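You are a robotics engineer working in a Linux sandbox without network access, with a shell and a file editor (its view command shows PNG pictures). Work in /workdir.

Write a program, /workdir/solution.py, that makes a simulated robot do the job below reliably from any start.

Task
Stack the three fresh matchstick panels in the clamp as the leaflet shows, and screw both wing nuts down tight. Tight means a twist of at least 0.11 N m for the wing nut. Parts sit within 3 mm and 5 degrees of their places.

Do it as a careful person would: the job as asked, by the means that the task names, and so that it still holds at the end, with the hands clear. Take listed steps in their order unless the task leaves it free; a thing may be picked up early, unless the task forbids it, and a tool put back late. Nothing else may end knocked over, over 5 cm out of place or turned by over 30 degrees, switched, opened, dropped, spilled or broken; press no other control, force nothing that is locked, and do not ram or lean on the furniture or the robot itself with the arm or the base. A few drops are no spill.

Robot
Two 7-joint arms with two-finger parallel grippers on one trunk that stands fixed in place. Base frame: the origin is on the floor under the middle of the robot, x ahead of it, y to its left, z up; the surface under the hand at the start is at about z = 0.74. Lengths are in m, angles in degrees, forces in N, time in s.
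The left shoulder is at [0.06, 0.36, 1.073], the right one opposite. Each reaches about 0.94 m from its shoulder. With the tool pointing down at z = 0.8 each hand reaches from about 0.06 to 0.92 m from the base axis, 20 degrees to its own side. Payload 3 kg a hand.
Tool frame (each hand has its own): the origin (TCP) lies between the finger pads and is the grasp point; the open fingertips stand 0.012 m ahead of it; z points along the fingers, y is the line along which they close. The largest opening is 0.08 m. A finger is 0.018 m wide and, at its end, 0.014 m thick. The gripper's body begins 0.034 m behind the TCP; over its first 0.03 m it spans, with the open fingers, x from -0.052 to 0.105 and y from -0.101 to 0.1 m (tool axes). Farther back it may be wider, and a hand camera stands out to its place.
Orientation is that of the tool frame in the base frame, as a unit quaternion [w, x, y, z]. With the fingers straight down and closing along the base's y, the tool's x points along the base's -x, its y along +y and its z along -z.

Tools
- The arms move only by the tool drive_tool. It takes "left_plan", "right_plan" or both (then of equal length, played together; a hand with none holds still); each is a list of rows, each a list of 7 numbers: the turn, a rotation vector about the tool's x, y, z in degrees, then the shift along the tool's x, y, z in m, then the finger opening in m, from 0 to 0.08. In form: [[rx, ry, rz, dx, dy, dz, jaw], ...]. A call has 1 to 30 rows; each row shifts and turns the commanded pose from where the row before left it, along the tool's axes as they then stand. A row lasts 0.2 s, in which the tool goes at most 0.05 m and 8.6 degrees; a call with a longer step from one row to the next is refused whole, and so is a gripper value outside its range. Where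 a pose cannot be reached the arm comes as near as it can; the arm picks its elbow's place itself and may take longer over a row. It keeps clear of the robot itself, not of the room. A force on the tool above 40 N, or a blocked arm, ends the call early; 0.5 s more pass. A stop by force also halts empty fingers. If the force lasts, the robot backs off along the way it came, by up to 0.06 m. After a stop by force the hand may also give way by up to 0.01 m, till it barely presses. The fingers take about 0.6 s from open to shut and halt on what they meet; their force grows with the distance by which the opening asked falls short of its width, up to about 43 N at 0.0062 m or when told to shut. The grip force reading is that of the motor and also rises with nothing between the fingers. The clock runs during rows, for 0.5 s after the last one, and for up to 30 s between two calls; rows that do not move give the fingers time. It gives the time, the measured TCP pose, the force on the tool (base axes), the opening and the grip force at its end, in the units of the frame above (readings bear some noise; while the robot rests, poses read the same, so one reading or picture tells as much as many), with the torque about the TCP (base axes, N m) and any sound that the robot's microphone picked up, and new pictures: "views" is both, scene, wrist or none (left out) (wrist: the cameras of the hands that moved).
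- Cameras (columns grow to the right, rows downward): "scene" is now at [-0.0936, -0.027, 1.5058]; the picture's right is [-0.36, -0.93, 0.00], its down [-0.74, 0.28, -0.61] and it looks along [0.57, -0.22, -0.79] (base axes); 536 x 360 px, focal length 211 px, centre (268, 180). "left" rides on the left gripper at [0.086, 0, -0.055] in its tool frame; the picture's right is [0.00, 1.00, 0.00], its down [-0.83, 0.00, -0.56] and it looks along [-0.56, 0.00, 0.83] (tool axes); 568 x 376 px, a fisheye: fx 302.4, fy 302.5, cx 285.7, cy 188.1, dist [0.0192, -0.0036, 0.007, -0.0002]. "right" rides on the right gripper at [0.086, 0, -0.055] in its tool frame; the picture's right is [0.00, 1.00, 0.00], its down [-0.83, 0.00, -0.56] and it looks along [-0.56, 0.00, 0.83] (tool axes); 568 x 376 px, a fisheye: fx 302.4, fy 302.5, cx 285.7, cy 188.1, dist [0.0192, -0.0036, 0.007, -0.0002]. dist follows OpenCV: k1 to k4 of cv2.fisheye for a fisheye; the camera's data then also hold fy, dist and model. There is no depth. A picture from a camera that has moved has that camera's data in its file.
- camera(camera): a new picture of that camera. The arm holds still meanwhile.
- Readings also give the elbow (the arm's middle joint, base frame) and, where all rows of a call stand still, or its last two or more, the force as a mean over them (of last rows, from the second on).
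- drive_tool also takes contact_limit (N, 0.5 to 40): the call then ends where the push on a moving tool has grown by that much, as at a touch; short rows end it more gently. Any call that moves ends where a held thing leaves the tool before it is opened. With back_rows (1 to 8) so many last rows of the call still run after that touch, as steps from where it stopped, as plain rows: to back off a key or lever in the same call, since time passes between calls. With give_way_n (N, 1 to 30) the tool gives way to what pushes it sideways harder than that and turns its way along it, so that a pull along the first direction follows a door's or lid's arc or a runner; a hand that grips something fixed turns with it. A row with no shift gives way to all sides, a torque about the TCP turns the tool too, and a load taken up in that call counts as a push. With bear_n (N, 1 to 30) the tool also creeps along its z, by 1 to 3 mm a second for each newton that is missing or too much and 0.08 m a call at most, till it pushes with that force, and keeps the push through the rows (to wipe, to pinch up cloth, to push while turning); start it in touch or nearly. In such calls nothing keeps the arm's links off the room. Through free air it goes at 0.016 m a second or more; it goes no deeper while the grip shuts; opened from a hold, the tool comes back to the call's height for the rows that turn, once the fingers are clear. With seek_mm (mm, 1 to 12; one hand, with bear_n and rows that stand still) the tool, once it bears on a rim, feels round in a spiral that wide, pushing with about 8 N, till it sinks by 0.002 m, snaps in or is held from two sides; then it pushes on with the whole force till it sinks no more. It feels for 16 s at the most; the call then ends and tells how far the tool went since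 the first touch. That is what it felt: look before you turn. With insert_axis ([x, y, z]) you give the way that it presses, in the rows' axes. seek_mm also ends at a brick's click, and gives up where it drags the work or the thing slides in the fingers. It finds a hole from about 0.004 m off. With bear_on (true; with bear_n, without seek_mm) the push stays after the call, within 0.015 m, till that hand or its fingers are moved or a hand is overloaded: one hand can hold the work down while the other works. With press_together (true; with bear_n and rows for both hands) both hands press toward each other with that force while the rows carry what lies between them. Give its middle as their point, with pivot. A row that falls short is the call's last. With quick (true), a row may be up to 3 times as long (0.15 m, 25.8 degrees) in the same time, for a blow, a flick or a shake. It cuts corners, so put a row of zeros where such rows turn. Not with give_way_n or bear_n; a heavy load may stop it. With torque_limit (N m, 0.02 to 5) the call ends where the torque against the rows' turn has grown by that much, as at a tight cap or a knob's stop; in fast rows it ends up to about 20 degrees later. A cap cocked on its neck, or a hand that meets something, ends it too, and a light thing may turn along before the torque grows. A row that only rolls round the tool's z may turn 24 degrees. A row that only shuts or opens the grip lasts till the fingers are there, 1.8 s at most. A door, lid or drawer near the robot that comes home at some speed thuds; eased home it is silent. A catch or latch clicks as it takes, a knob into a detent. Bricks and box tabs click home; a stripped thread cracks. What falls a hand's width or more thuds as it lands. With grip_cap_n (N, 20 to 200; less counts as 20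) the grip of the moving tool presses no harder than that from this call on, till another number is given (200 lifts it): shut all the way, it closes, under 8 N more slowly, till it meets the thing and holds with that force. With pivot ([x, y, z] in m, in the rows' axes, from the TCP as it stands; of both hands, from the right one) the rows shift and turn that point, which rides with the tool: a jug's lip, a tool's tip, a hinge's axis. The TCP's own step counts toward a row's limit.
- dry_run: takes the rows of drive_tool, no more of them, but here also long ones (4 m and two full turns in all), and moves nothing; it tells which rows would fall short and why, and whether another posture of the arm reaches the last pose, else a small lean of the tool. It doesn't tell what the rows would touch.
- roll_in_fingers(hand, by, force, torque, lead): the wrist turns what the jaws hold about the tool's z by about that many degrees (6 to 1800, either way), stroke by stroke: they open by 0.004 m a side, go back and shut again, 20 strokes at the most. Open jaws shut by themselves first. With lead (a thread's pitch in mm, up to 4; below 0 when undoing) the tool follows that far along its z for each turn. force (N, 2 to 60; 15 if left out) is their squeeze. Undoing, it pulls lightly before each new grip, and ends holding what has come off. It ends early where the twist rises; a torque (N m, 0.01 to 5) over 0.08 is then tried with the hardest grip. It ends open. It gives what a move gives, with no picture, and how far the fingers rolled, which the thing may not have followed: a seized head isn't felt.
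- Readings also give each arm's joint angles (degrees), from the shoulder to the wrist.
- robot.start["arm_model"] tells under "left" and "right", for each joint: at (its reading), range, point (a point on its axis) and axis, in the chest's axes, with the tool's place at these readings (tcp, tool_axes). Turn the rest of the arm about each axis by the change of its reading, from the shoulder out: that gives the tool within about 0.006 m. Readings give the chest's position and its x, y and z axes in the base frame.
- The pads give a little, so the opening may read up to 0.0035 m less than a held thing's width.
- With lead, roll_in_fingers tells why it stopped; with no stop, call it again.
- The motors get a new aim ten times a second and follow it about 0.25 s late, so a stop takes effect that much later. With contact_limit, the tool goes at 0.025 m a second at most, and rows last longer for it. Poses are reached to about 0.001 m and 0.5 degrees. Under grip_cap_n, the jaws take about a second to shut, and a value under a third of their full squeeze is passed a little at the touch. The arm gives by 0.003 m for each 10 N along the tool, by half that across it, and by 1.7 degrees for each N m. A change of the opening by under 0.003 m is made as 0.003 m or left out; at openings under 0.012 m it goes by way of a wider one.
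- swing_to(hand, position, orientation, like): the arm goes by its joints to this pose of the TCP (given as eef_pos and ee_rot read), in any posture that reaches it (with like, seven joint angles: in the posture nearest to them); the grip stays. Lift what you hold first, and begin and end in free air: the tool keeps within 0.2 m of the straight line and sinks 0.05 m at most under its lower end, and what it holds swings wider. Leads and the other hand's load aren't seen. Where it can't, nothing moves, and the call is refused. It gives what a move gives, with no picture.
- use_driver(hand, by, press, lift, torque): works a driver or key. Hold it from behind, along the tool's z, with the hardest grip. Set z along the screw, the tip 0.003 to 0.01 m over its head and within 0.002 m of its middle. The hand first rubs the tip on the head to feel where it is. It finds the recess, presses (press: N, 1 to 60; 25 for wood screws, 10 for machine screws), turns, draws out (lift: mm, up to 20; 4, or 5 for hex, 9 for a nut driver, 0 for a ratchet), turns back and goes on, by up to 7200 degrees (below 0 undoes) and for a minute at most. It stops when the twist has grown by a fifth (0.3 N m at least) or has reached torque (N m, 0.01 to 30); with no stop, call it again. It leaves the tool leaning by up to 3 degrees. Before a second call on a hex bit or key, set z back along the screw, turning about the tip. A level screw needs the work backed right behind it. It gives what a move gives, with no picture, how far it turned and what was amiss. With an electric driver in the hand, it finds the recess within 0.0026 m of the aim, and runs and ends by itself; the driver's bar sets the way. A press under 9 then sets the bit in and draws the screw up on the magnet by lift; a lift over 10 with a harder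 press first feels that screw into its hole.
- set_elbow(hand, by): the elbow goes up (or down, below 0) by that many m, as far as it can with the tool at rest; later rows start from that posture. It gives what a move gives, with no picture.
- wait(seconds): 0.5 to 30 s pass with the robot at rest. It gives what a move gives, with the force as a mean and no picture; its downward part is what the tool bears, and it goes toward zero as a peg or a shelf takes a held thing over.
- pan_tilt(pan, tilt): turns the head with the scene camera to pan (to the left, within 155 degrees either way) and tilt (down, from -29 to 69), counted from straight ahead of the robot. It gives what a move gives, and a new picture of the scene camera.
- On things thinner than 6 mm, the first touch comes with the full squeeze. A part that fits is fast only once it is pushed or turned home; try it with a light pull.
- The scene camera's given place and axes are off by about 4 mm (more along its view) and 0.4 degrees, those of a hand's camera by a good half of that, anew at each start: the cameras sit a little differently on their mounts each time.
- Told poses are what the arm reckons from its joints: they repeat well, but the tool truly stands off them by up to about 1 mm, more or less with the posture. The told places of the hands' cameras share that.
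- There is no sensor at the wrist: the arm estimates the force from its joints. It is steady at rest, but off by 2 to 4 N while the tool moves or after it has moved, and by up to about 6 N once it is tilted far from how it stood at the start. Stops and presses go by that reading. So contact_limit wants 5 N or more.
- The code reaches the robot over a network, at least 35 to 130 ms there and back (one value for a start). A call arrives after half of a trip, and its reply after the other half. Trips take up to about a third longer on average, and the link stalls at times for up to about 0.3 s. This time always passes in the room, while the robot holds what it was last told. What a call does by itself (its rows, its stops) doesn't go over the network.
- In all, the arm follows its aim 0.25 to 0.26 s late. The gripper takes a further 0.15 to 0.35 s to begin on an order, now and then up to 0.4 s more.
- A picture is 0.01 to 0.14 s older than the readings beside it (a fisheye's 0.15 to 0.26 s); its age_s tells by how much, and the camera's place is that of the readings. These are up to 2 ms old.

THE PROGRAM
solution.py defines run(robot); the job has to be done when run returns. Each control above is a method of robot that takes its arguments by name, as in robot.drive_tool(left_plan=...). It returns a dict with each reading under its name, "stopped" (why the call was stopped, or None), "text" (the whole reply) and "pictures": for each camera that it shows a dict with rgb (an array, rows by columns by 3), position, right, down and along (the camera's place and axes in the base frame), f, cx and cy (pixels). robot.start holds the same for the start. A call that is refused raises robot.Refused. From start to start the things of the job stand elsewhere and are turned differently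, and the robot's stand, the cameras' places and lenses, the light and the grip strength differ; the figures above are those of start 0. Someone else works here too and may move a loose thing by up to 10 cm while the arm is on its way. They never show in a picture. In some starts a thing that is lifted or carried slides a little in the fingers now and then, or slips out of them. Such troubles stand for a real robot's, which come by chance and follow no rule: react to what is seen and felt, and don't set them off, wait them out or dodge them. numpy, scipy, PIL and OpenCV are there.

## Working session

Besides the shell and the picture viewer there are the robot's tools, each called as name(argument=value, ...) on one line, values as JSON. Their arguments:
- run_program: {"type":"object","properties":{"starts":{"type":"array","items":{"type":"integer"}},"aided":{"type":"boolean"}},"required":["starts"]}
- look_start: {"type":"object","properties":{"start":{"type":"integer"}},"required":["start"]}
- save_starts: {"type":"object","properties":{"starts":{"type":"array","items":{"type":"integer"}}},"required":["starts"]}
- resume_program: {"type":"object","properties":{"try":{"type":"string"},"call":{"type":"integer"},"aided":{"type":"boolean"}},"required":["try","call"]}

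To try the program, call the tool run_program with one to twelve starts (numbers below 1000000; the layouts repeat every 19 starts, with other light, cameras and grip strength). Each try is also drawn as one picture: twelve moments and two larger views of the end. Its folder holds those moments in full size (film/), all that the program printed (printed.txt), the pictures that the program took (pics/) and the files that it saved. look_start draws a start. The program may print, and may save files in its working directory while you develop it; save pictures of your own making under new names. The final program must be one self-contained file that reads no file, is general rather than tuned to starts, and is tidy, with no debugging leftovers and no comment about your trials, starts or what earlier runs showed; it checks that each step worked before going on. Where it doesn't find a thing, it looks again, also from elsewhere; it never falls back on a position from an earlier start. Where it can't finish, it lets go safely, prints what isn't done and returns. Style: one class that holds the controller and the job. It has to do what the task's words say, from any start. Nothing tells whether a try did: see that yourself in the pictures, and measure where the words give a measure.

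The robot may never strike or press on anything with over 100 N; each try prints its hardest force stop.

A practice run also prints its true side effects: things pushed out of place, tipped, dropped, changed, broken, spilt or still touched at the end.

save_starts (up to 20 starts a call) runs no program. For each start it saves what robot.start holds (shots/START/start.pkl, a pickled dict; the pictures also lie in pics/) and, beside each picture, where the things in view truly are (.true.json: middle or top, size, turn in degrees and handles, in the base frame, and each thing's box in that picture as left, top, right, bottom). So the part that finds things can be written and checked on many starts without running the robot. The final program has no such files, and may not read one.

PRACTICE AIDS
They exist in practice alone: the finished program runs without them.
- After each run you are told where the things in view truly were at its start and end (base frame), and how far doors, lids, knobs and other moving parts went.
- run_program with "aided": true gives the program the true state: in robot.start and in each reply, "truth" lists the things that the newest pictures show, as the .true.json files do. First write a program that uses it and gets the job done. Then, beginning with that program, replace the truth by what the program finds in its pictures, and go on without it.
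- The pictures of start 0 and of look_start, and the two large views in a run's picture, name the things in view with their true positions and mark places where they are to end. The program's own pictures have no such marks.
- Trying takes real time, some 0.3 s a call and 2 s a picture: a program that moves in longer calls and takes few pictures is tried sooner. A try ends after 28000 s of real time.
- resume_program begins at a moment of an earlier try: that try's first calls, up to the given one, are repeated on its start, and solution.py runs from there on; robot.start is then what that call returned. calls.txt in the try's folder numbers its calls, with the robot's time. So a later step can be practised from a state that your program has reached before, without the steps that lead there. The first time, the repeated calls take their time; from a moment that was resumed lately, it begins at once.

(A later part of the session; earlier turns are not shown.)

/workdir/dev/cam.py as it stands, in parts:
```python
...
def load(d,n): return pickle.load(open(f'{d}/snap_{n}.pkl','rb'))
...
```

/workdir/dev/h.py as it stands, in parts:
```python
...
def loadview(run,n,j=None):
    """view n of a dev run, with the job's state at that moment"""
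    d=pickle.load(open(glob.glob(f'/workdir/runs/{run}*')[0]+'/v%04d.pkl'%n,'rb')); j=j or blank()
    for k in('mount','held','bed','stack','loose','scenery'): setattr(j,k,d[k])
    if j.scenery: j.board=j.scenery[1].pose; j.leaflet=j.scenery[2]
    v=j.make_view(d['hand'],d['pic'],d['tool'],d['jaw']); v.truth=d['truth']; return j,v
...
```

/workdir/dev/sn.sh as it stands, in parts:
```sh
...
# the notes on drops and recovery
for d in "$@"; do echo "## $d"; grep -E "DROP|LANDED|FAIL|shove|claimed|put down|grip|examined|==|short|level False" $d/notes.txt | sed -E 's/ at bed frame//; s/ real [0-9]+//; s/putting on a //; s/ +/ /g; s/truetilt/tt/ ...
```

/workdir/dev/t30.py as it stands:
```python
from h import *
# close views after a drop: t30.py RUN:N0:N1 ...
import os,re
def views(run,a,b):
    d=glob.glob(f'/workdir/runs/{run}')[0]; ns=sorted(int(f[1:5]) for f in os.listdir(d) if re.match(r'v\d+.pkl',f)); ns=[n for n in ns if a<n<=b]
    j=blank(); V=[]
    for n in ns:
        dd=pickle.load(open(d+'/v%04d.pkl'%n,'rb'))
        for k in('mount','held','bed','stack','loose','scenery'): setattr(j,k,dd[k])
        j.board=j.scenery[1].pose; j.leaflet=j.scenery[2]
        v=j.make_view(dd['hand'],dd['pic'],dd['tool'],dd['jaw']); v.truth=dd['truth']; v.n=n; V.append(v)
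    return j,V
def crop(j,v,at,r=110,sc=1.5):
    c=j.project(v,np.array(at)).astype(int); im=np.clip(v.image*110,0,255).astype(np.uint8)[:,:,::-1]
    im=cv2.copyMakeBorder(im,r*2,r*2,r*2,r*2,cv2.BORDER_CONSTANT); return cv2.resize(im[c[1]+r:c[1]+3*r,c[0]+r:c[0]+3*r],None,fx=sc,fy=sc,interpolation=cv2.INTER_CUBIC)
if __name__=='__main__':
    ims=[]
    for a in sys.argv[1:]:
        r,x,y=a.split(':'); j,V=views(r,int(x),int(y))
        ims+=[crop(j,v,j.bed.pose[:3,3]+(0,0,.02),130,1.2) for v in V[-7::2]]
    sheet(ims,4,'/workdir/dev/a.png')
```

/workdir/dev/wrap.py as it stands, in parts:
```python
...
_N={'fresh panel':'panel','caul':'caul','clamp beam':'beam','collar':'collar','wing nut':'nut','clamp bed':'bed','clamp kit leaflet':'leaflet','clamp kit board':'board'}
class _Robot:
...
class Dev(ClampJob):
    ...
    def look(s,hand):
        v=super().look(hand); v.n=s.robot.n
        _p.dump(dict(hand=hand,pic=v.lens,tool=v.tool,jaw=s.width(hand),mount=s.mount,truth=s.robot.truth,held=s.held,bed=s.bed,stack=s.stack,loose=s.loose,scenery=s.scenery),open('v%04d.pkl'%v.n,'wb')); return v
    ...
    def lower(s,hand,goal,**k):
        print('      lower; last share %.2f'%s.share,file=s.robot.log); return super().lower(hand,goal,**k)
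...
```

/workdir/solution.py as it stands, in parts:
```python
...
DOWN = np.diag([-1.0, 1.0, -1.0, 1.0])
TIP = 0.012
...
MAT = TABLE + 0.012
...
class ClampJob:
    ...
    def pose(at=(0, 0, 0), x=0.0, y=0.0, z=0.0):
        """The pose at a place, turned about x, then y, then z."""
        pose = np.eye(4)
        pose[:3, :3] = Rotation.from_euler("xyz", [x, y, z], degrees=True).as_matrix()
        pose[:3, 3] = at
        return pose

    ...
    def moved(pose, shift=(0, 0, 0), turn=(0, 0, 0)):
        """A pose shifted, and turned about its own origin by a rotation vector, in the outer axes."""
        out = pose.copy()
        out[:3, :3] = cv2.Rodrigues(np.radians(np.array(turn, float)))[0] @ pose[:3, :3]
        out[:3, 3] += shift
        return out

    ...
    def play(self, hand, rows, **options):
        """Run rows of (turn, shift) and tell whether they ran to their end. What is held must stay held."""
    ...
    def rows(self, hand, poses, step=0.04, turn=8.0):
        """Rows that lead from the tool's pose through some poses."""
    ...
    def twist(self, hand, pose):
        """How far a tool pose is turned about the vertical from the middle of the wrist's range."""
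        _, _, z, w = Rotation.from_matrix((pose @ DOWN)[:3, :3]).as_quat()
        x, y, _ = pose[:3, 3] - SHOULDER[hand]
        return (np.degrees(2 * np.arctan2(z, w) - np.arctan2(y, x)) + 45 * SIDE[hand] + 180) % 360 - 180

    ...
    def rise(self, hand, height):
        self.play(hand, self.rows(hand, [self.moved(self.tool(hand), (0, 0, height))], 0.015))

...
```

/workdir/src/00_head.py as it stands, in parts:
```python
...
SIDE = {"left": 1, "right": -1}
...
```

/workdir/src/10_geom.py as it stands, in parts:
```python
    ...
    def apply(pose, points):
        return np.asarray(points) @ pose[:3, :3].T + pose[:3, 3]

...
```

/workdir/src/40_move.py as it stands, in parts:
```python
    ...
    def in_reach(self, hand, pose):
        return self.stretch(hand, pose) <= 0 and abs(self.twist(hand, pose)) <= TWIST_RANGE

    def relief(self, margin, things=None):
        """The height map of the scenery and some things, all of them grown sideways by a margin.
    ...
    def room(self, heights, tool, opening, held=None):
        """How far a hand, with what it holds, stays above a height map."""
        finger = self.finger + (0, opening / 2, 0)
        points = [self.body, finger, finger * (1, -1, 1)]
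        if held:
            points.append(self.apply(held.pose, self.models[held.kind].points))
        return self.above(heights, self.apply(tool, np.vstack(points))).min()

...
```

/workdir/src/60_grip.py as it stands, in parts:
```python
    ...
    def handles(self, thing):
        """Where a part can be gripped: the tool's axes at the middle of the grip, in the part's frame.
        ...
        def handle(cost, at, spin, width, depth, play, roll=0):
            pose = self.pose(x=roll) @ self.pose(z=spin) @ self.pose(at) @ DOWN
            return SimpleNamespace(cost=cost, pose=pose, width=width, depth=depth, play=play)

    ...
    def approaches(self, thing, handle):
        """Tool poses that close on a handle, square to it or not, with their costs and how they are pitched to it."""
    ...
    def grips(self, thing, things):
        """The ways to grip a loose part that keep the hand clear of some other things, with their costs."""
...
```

View /workdir/runs/035_start8/film.png

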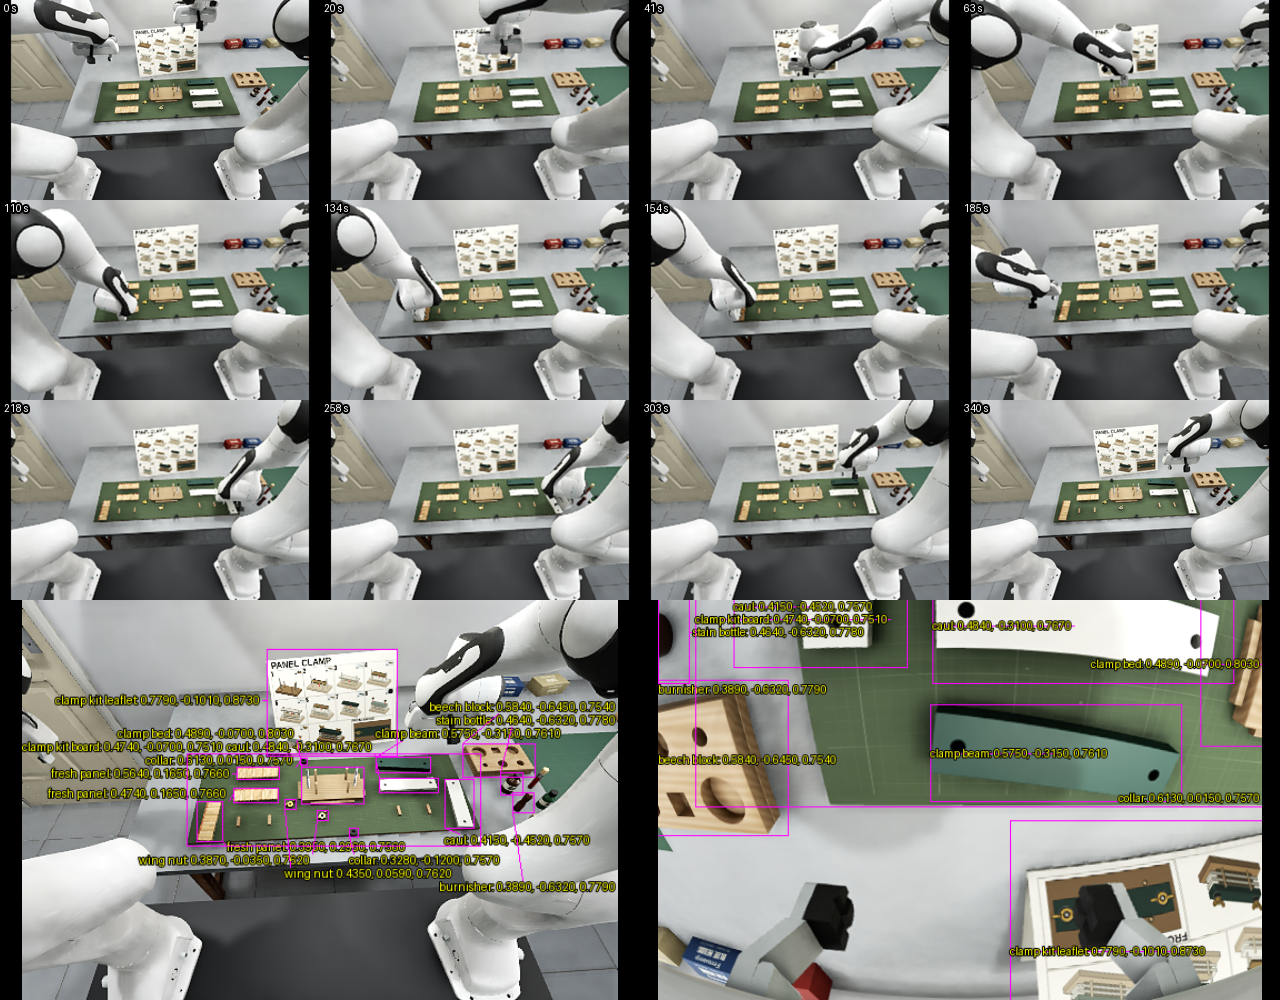

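```bash
cd /workdir && cat > dev/e31.py <<'EOF'

def run(robot):
    j=Dev(_Robot(robot)); d=_p.load(open('/workdir/runs/035_start8/v0071.pkl','rb'))
    for k in('mount','held','bed','stack','loose','scenery'): setattr(j,k,d[k])
    j.board=j.scenery[1].pose; j.leaflet=j.scenery[2]; j.jaw['left']=0.06; j.share=0; hand='left'
    def tr():
        j.look(hand); T=[t for t in j.robot.truth if _N.get(t['name'])=='panel']
        t=max(T,key=lambda t:t['centre'][1]); return np.array(t['centre']),t['yaw'],t['tilt']
    rng=np.random.default_rng(1)
    for k in range(24):
        c,yaw,tilt=tr(); mode=k%3
        tools=[j.pose((*c[:2],MAT+0.0075+TIP),z=yaw+s)@DOWN for s in(90,270)]
        tool=min(tools,key=lambda t:abs(j.twist(hand,t)-j.twist(hand,j.tool(hand))))
        j.play(hand,j.rows(hand,[j.moved(tool,(0,0,0.012))]))
        goal=np.array([rng.uniform(0.42,0.54),rng.uniform(0.28,0.31),c[2]]); turn=rng.uniform(-20,20)-(yaw+90)%180+90
        shift=goal-c
        if mode==0:
            j.lower(hand,j.moved(tool,(0,0,0.001))); j.play(hand,[[0]*6]*4,bear_n=8); a=j.tool(hand); f=j.state[hand+'_wrist_force']
            ok=j.play(hand,j.rows(hand,[j.moved(a,shift,(0,0,turn))],0.006,3),bear_n=8)
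        else:
            j.lower(hand,j.moved(tool,(0,0,-0.003))); a=j.tool(hand); f=j.state[hand+'_wrist_force']; a=j.moved(a,(0,0,-0.002*mode+0.0005))
            ok=j.play(hand,j.rows(hand,[a,j.moved(a,shift,(0,0,turn))],0.005,3),contact_limit=25)
        st=(j.state['stopped'] or '')[:70]; g=j.state[hand+'_wrist_force']
        j.rise(hand,0.05); c2,yaw2,tilt=tr()
        print(mode,ok,'z %.1f'%(a[2,3]*1e3),f,g,'want',(shift*1e3)[:2],'%.0f'%turn,'got',((c2-c)*1e3)[:2],(yaw2-yaw+90)%180-90,tilt,st)
EOF
cat src/*.py dev/wrap.py dev/e31.py > solution.py
```

```text
(no output)
```

resume_program(try="035_start8", call=71, aided=true)

```text
start 8: the program ran to its end; ended at 319 s after 152 calls; force stops 12, the hardest at 68 N; side effects: none; picture: runs/036_start8/film.png
truly, at the start (base frame, m): fresh panel middle [0.564, 0.165, 0.766], turned -90.0 degrees; caul middle [0.484, -0.31, 0.767], turned -90.0 degrees; fresh panel middle [0.474, 0.165, 0.766], turned -90.0 degrees; caul middle [0.394, -0.31, 0.767], turned -90.0 degrees; fresh panel middle [0.384, 0.165, 0.766], turned -90.0 degrees; clamp beam middle [0.574, -0.31, 0.761], turned -90.0 degrees; collar middle [0.328, -0.12, 0.757], turned 154.0 degrees; collar middle [0.613, 0.015, 0.757], turned -95.0 degrees; wing nut middle [0.387, -0.035, 0.762], turned 132.0 degrees; wing nut middle [0.435, 0.059, 0.762], turned 121.0 degrees; clamp kit leaflet middle [0.779, -0.101, 0.873], turned -84.0 degrees; clamp bed middle [0.489, -0.07, 0.803], turned -90.0 degrees; clamp kit board middle [0.474, -0.07, 0.751], turned -90.0 degrees
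truly, at the end (base frame, m): fresh panel middle [0.564, 0.165, 0.766], turned -90.0 degrees; caul middle [0.484, -0.31, 0.767], turned -90.0 degrees; fresh panel middle [0.474, 0.165, 0.766], turned -90.0 degrees; caul middle [0.394, -0.31, 0.767], turned -90.0 degrees; fresh panel middle [0.458, 0.295, 0.756], turned 8.0 degrees; clamp beam middle [0.574, -0.31, 0.761], turned -90.0 degrees; collar middle [0.328, -0.12, 0.757], turned 154.0 degrees; collar middle [0.613, 0.015, 0.757], turned -95.0 degrees; wing nut middle [0.387, -0.035, 0.762], turned 132.0 degrees; wing nut middle [0.435, 0.059, 0.762], turned 121.0 degrees; burnisher middle [0.389, -0.632, 0.779], turned -90.0 degrees; rubbing cork middle [0.319, -0.632, 0.771], turned -90.0 degrees; stain bottle middle [0.464, -0.632, 0.778], turned -90.0 degrees; wax brush middle [0.469, -0.712, 0.785], turned -90.0 degrees; oil bottle middle [0.397, -0.712, 0.775], turned -90.0 degrees; wax tin middle [0.319, -0.712, 0.76], turned -90.0 degrees
3] [0.6, -0.3, 0.5] want [31.6 -0.3] -9 got [7. 1.] -2.0 0 stopped in row 5 (left hand): the force on the tool passed its limit a
2 False z 767.9 [0.7, 0.4, 0.5] [-0.3, 1.1, 0.7] want [ 39.4 -21. ] -3 got [ 4. -3.] 0.0 0 stopped in row 4 (left hand): the force on the tool passed its limit a
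0 False z 771.3 [-0.8, 0.9, 9.3] [0.9, -0.2, -1.0] want [  5.4 -14.1] 11 got [ 1. -5.] 4.0 0 stopped in row 4 (left hand): the force on the tool passed its limit a
1 True z 769.8 [1.6, 1.0, 0.0] [-1.4, 0.7, 3.6] want [13.6 -2.4] 16 got [ 5. -1.] 5.0 0 
2 False z 767.9 [0.5, 1.1, 1.6] [-0.3, -0.2, -0.4] want [90.4  5.7] -6 got [3. 0.] -1.0 0 stopped in row 4 (left hand): the force on the tool passed its limit a
0 True z 771.2 [-2.6, 2.5, 9.1] [-1.2, 2.5, 6.5] want [  5.2 -11.2] 12 got [ 2. -7.] 5.0 0 
1 False z 770.3 [2.1, 0.1, 0.3] [0.4, 0.4, 0.2] want [31.9 -5.5] -7 got [12. -2.] -3.0 0 stopped in row 7 (left hand): the force on the tool passed its limit a
2 True z 767.9 [0.9, 1.2, 0.7] [-3.9, -0.6, 12.6] want [51.2 11.4] 8 got [39.  6.] 7.0 0 
0 True z 771.1 [-1.9, 0.9, 8.9] [5.4, -0.2, 9.4] want [-76.2   2.9] -18 got [-52.   1.] -14.0 0 
1 True z 770.0 [1.4, 1.1, 0.2] [3.7, 1.4, 4.2] want [-21.5   5.2] 12 got [-13.   2.] 5.0 0 
2 False z 767.8 [0.7, 1.0, 0.3] [1.1, 1.0, 0.8] want [55.2 -8.2] 7 got [34. -8.] 4.0 0 stopped in row 13 (left hand): the force on the tool passed its limit 
0 True z 771.2 [-1.3, 0.7, 8.8] [-2.4, -1.2, 8.8] want [11.1  7.3] -1 got [9. 5.] 0.0 0 
1 True z 769.7 [0.7, 1.4, 0.7] [5.0, 0.8, 4.6] want [-41.2  11.6] -4 got [-30.  10.] -4.0 0 
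2 False z 768.1 [1.3, 0.2, 1.3] [1.3, 0.5, 0.6] want [ 65.5 -17.3] 5 got [15. -5.] 2.0 0 stopped in row 7 (left hand): the force on the tool changed by as much
0 True z 771.3 [-2.5, 0.3, 8.7] [3.4, 2.4, 6.2] want [-21.  -15.6] 5 got [-14. -11.] 4.0 0 
1 False z 770.0 [0.4, 0.4, -0.5] [0.2, 0.1, 0.3] want [73.4 19.3] -14 got [33.  9.] -7.0 0 stopped in row 13 (left hand): the force on the tool passed its limit 
2 True z 767.7 [2.1, -0.2, 1.4] [5.3, 4.7, 9.9] want [-30.1 -15.8] -0 got [-22. -13.] 0.0 0 
0 False z 771.3 [-1.1, 0.6, 6.4] [1.1, 0.3, -0.2] want [45.4 22.1] -15 got [5. 3.] -2.0 0 stopped in row 3 (left hand): the force on the tool passed its limit a
1 True z 769.9 [0.5, 0.6, 0.8] [3.7, -1.4, 4.5] want [-20.2  13.2] 8 got [-16.  10.] 5.0 0 
2 False z 768.0 [1.0, 0.9, 0.8] [0.9, 0.8, 0.7] want [ 85.6 -11.5] -10 got [ 8. -1.] -1.0 0 stopped in row 5 (left hand): the force on the tool passed its limit a
```

```bash
cd /workdir/runs && for d in 030_start0 031_start6 031_start9 031_start2 031_start18 032_start1[0-7] 033_start1; do echo "## $d"; grep -E -A2 "examined . (nut|collar) .* t[1-9][0-9]+ err" $d/notes.txt | grep -v "^--" | sed -E 's/ err \[[^]]*\] y[-0-9.]+//; s/ score.*//; s/truetilt/tt/' | cut -c1-100; done 2>/dev/null | head -70; cat ../dev/t37.py
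```

```text
## 030_start0
## 031_start6
[41] examined r nut (398 -29 749) y96.4 t93 tt 90
[42] grip r cost 10.9 w40 open62 pitch93 lean0 twist-84 z752.8
[54] put down nut (453 -29 762) y-89.8 t0 tt 0
## 031_start9
[45] examined r nut (305 -170 749) y-111.0 t92 tt 90
[63] stock beam(582 -110 761 y93 t0), caul(394 -409 767 y90 t0), caul(484 -410 767 y90 t0), panel(38
[72] examined r nut (304 -170 749) y-109.7 t92 tt 90
[73] grip r cost 14.9 w40 open50 pitch92 lean0 twist-104 z752.8
[84] put down nut (354 -170 762) y30.1 t0 tt 0
## 031_start2
## 031_start18
## 032_start10
[49] examined r nut (294 -210 749) y-96.5 t92 tt 90
[53] grip l cost 10.3 w40 open62 pitch92 lean0 twist107 z752.5
[66] put down nut (354 -200 762) y60.2 t0 tt 0
## 032_start11
## 032_start12
[254] examined r nut (359 -105 753) y29.0 t19 tt 18
[255] grip r cost 6.6 w18 open40 pitch-6 lean25 twist-73 z755.2
[271]  held [2.4 0.2 0.5] [ 0 -5 -6] 0.83 e[ 1.4  0.6 -2. ] held [-1.5 -0.3  3.7] [ 0 -2 -1] 0.86 e[
## 032_start13
## 032_start14
## 032_start15
## 032_start16
## 032_start17
## 033_start1
[40] examined r nut (394 -142 749) y109.4 t90 tt 90
[41] grip r cost 11.6 w40 open62 pitch90 lean0 twist-59 z752.5
[85] LANDED 52 85 []
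from t30 import *
j,V=views('033_start10',320,323); full=j.stack[:6]; j.loose=[]; B=j.bed.pose
def best(kind,p,askew=False):
    t=j.thing(kind,B@p,askew); j.loose=[t]
    c=min([x.cost for x in j.grips(t,j.stack) for h in HANDS if j.in_reach(h,x.pose)],default=99)
    if c<99: return 'g%.0f'%c
    t0=time.time(); got=[]; j.can_reach=lambda h,t:True; j.set_jaw=j.travel=lambda *a,**k:None; j.lower=lambda h,t:got.append(t) or 0
    j.play=lambda *a,**k:None; j.tool=lambda h:got[0]; j.rows=lambda h,p,*a:got.append(p[0]); j.shove(t)
    if not got: return 'NONE'
    d=(got[1]-got[0])[:3,3]; return 's(%.0f,%.0f)g%.0f,%.0fs'%(*(d@B[:3,:3]*1e3)[:2],j.grip_cost(j.thing(kind,j.moved(t.pose,d),askew),j.stack),time.time()-t0)
j.stack=full
for side in (-1,1):
  for y,z in ((0.033,0),(0.060,-0.018),(0.069,-0.018)):
    print('collar y',side*y,*[best('collar',j.pose((x,side*y,z+0.0055))) for x in (0,0.025,0.066)],
      'nut',*[best('nut',j.pose((0,side*(y+dy),z+0.0105),z=a)) for a,dy in ((45,0.004),)],
      'lying',*[best('nut',j.pose((0,side*(y+.002),z+0.0075),x=100,z=a)) for a in (0,180)],*[best('collar',j.pose((0,side*(y+.002),z+0.011),x=90,z=a)) for a in (90,)],flush=True)
for kind,n in (('panel',0),('panel',4),('caul',1),('caul',3),('beam',5)):
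  h=SIZE[kind][2]; j.stack=full[:n]
  print(kind,n,'flat',*[best(kind,j.pose((x,y,-0.018+h/2))) for x in (0,0.03) for y in (-.079,.085)],
     'lean',*[best(kind,j.pose((0.02,s*0.062,-0.018+0.021*np.sin(.44)+h/2),x=-s*26),True) for s in (-1,1)],
     'steep',*[best(kind,j.pose((0.02,s*(0.030+h/2+0.021*np.cos(np.radians(a))),0.021*np.sin(np.radians(a))+h/2*np.cos(np.radians(a))),x=-s*a),True) for s in (-1,1) for a in (50,70,85)],flush=True)
```

```bash
cd /workdir && diff <(cat src_032/60_grip.py) <(cat src/60_grip.py) | grep -E "^<" | cut -c1-170 | head -70; cat dev/t35.py
```

```text
<     def handles(self, kind):
<         def handle(cost, at, spin, width, depth, play):
<             return SimpleNamespace(cost=cost, pose=self.pose(z=spin) @ self.pose(at) @ DOWN, width=width, depth=depth,
<                                    play=play)
< 
<         length, width, height = SIZE[kind]
<         if kind in SLABS:
<             return [handle(abs(off - 0.012) / 0.012, (-off, 0, 0), spin, width, height / 2 - 0.0015, height - 0.0045)
<                     for spin in (0, 180) for off in (0.012, 0.006, 0.022, -0.01, -0.03, 0.04, -0.05, 0.055, -0.07, 0.07)
<                     if abs(off) < length / 2 - 0.01]
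<         if kind == "collar":
<         for handle in self.handles(thing.kind):
<             frame = thing.pose @ handle.pose
<             x, y, z = frame[:3, 1]
<             heading, slope = np.degrees(np.arctan2(-x, y)), np.degrees(np.arcsin(z))
<             upright = np.linalg.inv(self.pose(x=slope, z=heading)) @ frame @ DOWN
<             own = np.degrees(np.arctan2(upright[0, 2], upright[2, 2]))
<             leans = {own, 0} if thing.kind in SLABS else {own, 0, -15, 15, -25, 25, 40}
<             asides = (0,) if thing.kind in SLABS else (0, -0.004, 0.004)
<             for lean, roll, aside in itertools.product(leans, {slope, 0, -10, 10}, asides):
<                 if abs(slope) > 32 or abs(roll) > 20 or abs(lean) > 45:
<                     continue
<                 tool = self.pose(frame[:3, 3], x=roll, z=heading) @ self.pose((aside, 0, 0), y=lean) @ DOWN
<                 if lean == own and roll == slope:
<                     tool = tool @ self.pose((0, 0, handle.depth - TIP))
<                 else:
<                     tool = tool @ self.pose((0.006 * np.clip(-lean / 20, -1, 1), 0, -TIP))
<                     tool[2, 3] -= handle.depth + handle.width / 2 * max(abs(z) - np.sin(np.radians(abs(roll))), 0)
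<                 for spare in (0.022, 0.01):
<                     rise = max(0.0005 - self.room(maps[0], tool, handle.width + spare), 0)
<                     if rise > handle.play:
<                         continue
<                     pitch = (lean - own + 180) % 360 - 180
<                     cost = (handle.cost + abs(roll - slope) / 8 + abs(roll) / 20 + abs(lean) / 20 + rise / 0.004
<                             + min(abs(pitch), 45) / 10 + max(pitch - 85, -pitch - 55, 0) / 5 + 1.5 * (spare < 0.02)
<                             + abs(aside) / 0.002
<                             + sum(1.5 * (self.room(wide, pose, handle.width + spare) < 0) for wide in maps[1:]))
<                     yield SimpleNamespace(cost=cost, pose=pose, opening=handle.width + spare, handle=handle, pitch=pitch)
<         """How a part comes to sit in the fingers, which centre it, and square it if it is a small one."""
<         if thing.kind in ROUND:
<         return SimpleNamespace(kind=thing.kind, hand=hand, pose=pose, width=grip.handle.width)
<         raise InterruptedError(f"there is no room to grip the {thing.kind}")
<         hand = "left" if thing.pose[1, 3] > 0.5 * self.bed.pose[1, 3] + 0.03 else "right"
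<         pose, share = self.fit(thing.kind, thing.pose, [self.look(hand)], (0.003, 0.003, 0, 0, 0, 3),
<                                hiders=self.hiders([self.bed, *self.stack]))
<         self.expect(share > 0.25 and np.linalg.norm((pose - thing.pose)[:3, 3]) < 0.004,
<                     f"the {thing.kind} isn't where it was")
<         self.expect(self.lower(hand, grip.pose) < 0.004, f"the hand met something on its way to the {thing.kind}")
<         self.set_jaw(hand, 0, grip_cap_n=GRIP[thing.kind in SLABS])
<         self.expect(-0.005 < self.width(hand) - held.width < 0.003, f"the fingers missed the {thing.kind}")
<         """Tool poses that lay a held part on the board or on risers, as upright as can be and easy to take again."""
<         near, wide, flat = self.relief(0.004), self.relief(0.02), self.relief(0)
<         up = held.pose[:3, 2]
<         pitch = np.degrees(np.arctan2(up[0], -up[2]))
<         places = list(itertools.product(spots, (0, 90, 270, 180) if held.kind in SLABS else range(0, 360, 30)))
<         if held.kind in SLABS:
<             places[:0] = [(thing.pose[:3, 3], turn) for thing in self.scenery if thing.kind == "risers" for turn in (0, 180)]
<             lean = self.pose(y=share * np.clip(pitch, -30, 60)) @ DOWN
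from t30 import *
# take_stock on stored surveys: t35.py RUN:N0:N1 ...
for a in sys.argv[1:]:
    r,x,y=a.split(':'); j,V=views(r,int(x),int(y)); U=V if len(V)!=13 else V[:6]+[V[k] for k in (6,7,9,11,12)]; j.surveys=2
    j.stack=[t for t in j.stack if t.pose[1,3]<0.5]
    T={}
    for v in V:
        for t in v.truth:
            if NAMES.get(t['name']) in ORDER: T[(t['name'],*np.round(t['centre'],2))]=t
    LOG=[]; br=j.breed; lf=j.lies_flat; m0=j.measure
    def breed(sc,p): r=br(sc,p); LOG.append('b%.0f'%(100*sc(r[None])[0]*j.on_work_area(r[:3,3],0.05))); return r
    def flat(kind,p,v):
        x=j.judge(kind,v,j.stack+j.loose)(p[None])[0]
        if x>0.05: LOG.append('%s%.0f'%(kind[0].upper(),100*x))
        return lf(kind,p,v)
    def meas(kind,g,*a):
        r=m0(kind,g,*a)
        if kind in ROUND and r[1]>0.3 and min(np.linalg.norm(r[0][:3,3]-x['centre']) for x in T.values() if NAMES[x['name']]==kind)>0.008: LOG.append('F%s%.0f%s'%(kind[0],r[1]*100,'B'*j.over_bed(r[0])))
        return r
    j.breed=breed; j.lies_flat=flat; j.measure=meas; t0=time.time(); j.take_stock(U); out=[]
    for t in j.loose:
        q=min([x for x in T.values() if NAMES[x['name']]==t.kind],key=lambda x:np.linalg.norm(t.pose[:3,3]-x['centre']))
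        d=(t.pose[:3,3]-q['centre'])*1e3; out.append('%s%s %.0f/%.0f'%(t.kind[:3],'*'*t.askew,np.hypot(*d[:2]),d[2])+(' t%.0f/%s'%(j.tilt(t.pose),q['tilt']) if j.tilt(t.pose)>1 or q['tilt'] not in(0,180) else ''))
    print(a,len(j.stack)+len(j.loose),', '.join(out),'|',' '.join(LOG),'%.0fs'%(time.time()-t0),flush=True)
```

```bash
cd /workdir/runs && for d in 027_start0 028_start0 029_start0 033_start0; do echo "## $d"; grep -E -A2 "examined . nut" $d/notes.txt | grep -v "^--" | sed -E 's/ err \[[^]]*\] y[-0-9.]+//; s/ score.*//; s/truetilt/tt/' | cut -c1-100 | head -12; done; cat ../dev/t30.py
```

```text
## 027_start0
[40] examined r nut (345 -172 748) y89.9 t124 tt 125
[41] grip r cost 14.2 w40 open62 pitch124 lean0 twist-79 z752.8
[52] put down nut (404 -169 762) y-89.8 t0 tt 125
[310] examined r nut (378 -234 762) y46.7 t0 tt 0
[311] grip r cost 0.0 w18 open40 pitch0 lean0 twist-20 z766.5
[321]  held [-0.3 -0.3 -0.3] [ 0 -6 -2] 0.80 e[-0.7 -0.1  0.3] held [ 0.2  0.4 -0.1] [1 0 2] 0.80 e[
[401] examined r nut (418 -168 760) y92.9 t126 tt 125
[402] grip r cost 20.6 w40 open62 pitch-126 lean0 twist-70 z764.8
[417] put down nut (404 -169 762) y30.2 t0 tt 90
[422] examined r nut (402 -171 761) y31.3 t90 tt 90
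[423] grip r cost 11.5 w40 open62 pitch90 lean0 twist48 z764.8
[438] put down nut (404 -169 762) y30.2 t0 tt 0
## 028_start0
## 029_start0
## 033_start0
[40] examined r nut (345 -172 748) y90.7 t126 tt 125
[41] grip r cost 14.7 w40 open62 pitch126 lean0 twist-78 z752.5
[52] put down nut (404 -169 762) y-89.8 t0 tt 125
from h import *
# close views after a drop: t30.py RUN:N0:N1 ...
import os,re
def views(run,a,b):
    d=glob.glob(f'/workdir/runs/{run}')[0]; ns=sorted(int(f[1:5]) for f in os.listdir(d) if re.match(r'v\d+.pkl',f)); ns=[n for n in ns if a<n<=b]
    j=blank(); V=[]
    for n in ns:
        dd=pickle.load(open(d+'/v%04d.pkl'%n,'rb'))
        for k in('mount','held','bed','stack','loose','scenery'): setattr(j,k,dd[k])
        j.board=j.scenery[1].pose; j.leaflet=j.scenery[2]
        v=j.make_view(dd['hand'],dd['pic'],dd['tool'],dd['jaw']); v.truth=dd['truth']; v.n=n; V.append(v)
    return j,V
def crop(j,v,at,r=110,sc=1.5):
    c=j.project(v,np.array(at)).astype(int); im=np.clip(v.image*110,0,255).astype(np.uint8)[:,:,::-1]
    im=cv2.copyMakeBorder(im,r*2,r*2,r*2,r*2,cv2.BORDER_CONSTANT); return cv2.resize(im[c[1]+r:c[1]+3*r,c[0]+r:c[0]+3*r],None,fx=sc,fy=sc,interpolation=cv2.INTER_CUBIC)
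if __name__=='__main__':
    ims=[]
    for a in sys.argv[1:]:
        r,x,y=a.split(':'); j,V=views(r,int(x),int(y))
        ims+=[crop(j,v,j.bed.pose[:3,3]+(0,0,.02),130,1.2) for v in V[-7::2]]
    sheet(ims,4,'/workdir/dev/a.png')grep: 028_start0/notes.txt: No such file or directory
grep: 029_start0/notes.txt: No such file or directory
```

```bash
cd /workdir/dev && cat > t40.py <<'EOF'
from t30 import *
for n in (40,109,202):
    f=max(int(x[-8:-4]) for x in glob.glob('/workdir/runs/034_start0/v*.pkl') if int(x[-8:-4])<=n+4 and pickle.load(open(x,'rb'))['held'] is None)
    j,v=loadview('034_start0',f)
    t=[t for t in j.loose if t.kind=='nut' and j.tilt(t.pose)>30][0]
    print(n,f,t.pose[:3,3]*1e3,j.tilt(t.pose),'up',t.pose[:3,2],'bed',j.apply(np.linalg.inv(j.bed.pose),t.pose[:3,3])*1e3)
    for things in ([o for o in j.stack+j.loose if o is not t],):
        G=sorted(j.grips(t,things),key=lambda g:g.cost)
        for g in G[:6]: print('  ','%.1f'%g.cost,g.handle.width,g.opening,'pitch %.0f'%g.pitch,'lean %.0f'%j.tilt(g.pose@DOWN),g.pose[2,3],[(h[0],j.in_reach(h,g.pose),round(j.twist(h,g.pose))) for h in SIDE])
    for h in j.handles(t)[-2:]:
        for tool,c,p in j.approaches(t,h):
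            if abs(tool[2,1])<0.05 and c<14: print('     ap %.1f p%.0f l%.0f room %.1f'%(c,p,j.tilt(tool@DOWN),1e3*j.room(j.relief(0.002,things),tool,0.062)))
    break
EOF
OMP_NUM_THREADS=1 python3 t40.py
```

```text
40 44 [ 344.68 -172.46  747.75] 124.82554403819348 up [-0.82  0.01 -0.57] bed [   1.6  -193.8   -22.15]
   14.3 0.04 0.062 pitch 125 lean 0 0.7525000095367431 [('l', np.True_, 106), ('r', np.True_, -80)]
   14.3 0.04 0.062 pitch 125 lean 1 0.7531675374325824 [('l', np.True_, 106), ('r', np.True_, -81)]
   15.8 0.04 0.05 pitch 125 lean 0 0.7525000095367431 [('l', np.True_, 106), ('r', np.True_, -80)]
   15.8 0.04 0.05 pitch 125 lean 1 0.7530783569665855 [('l', np.True_, 106), ('r', np.True_, -81)]
   16.3 0.04 0.062 pitch 125 lean 0 0.7525000095367431 [('l', np.True_, 106), ('r', np.True_, -81)]
   16.3 0.04 0.062 pitch 125 lean 0 0.7525000095367431 [('l', np.True_, 105), ('r', np.True_, -80)]
     ap 13.5 p125 l1 room -2.6
     ap 13.6 p125 l0 room -2.3
     ap 9.8 p100 l25 room -9.0
     ap 11.8 p100 l25 room -9.0
     ap 11.8 p100 l25 room -9.0
     ap 9.8 p100 l25 room -8.6
     ap 11.8 p100 l25 room -8.6
     ap 11.8 p100 l25 room -8.6
     ap 11.3 p110 l15 room -6.1
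     ap 13.3 p110 l15 room -6.1
     ap 13.3 p110 l15 room -6.1
     ap 11.3 p110 l15 room -5.8
     ap 13.3 p110 l15 room -5.8
     ap 13.3 p110 l15 room -5.8
     ap 13.5 p-85 l40 room -12.3
     ap 13.6 p-85 l40 room -11.9
```

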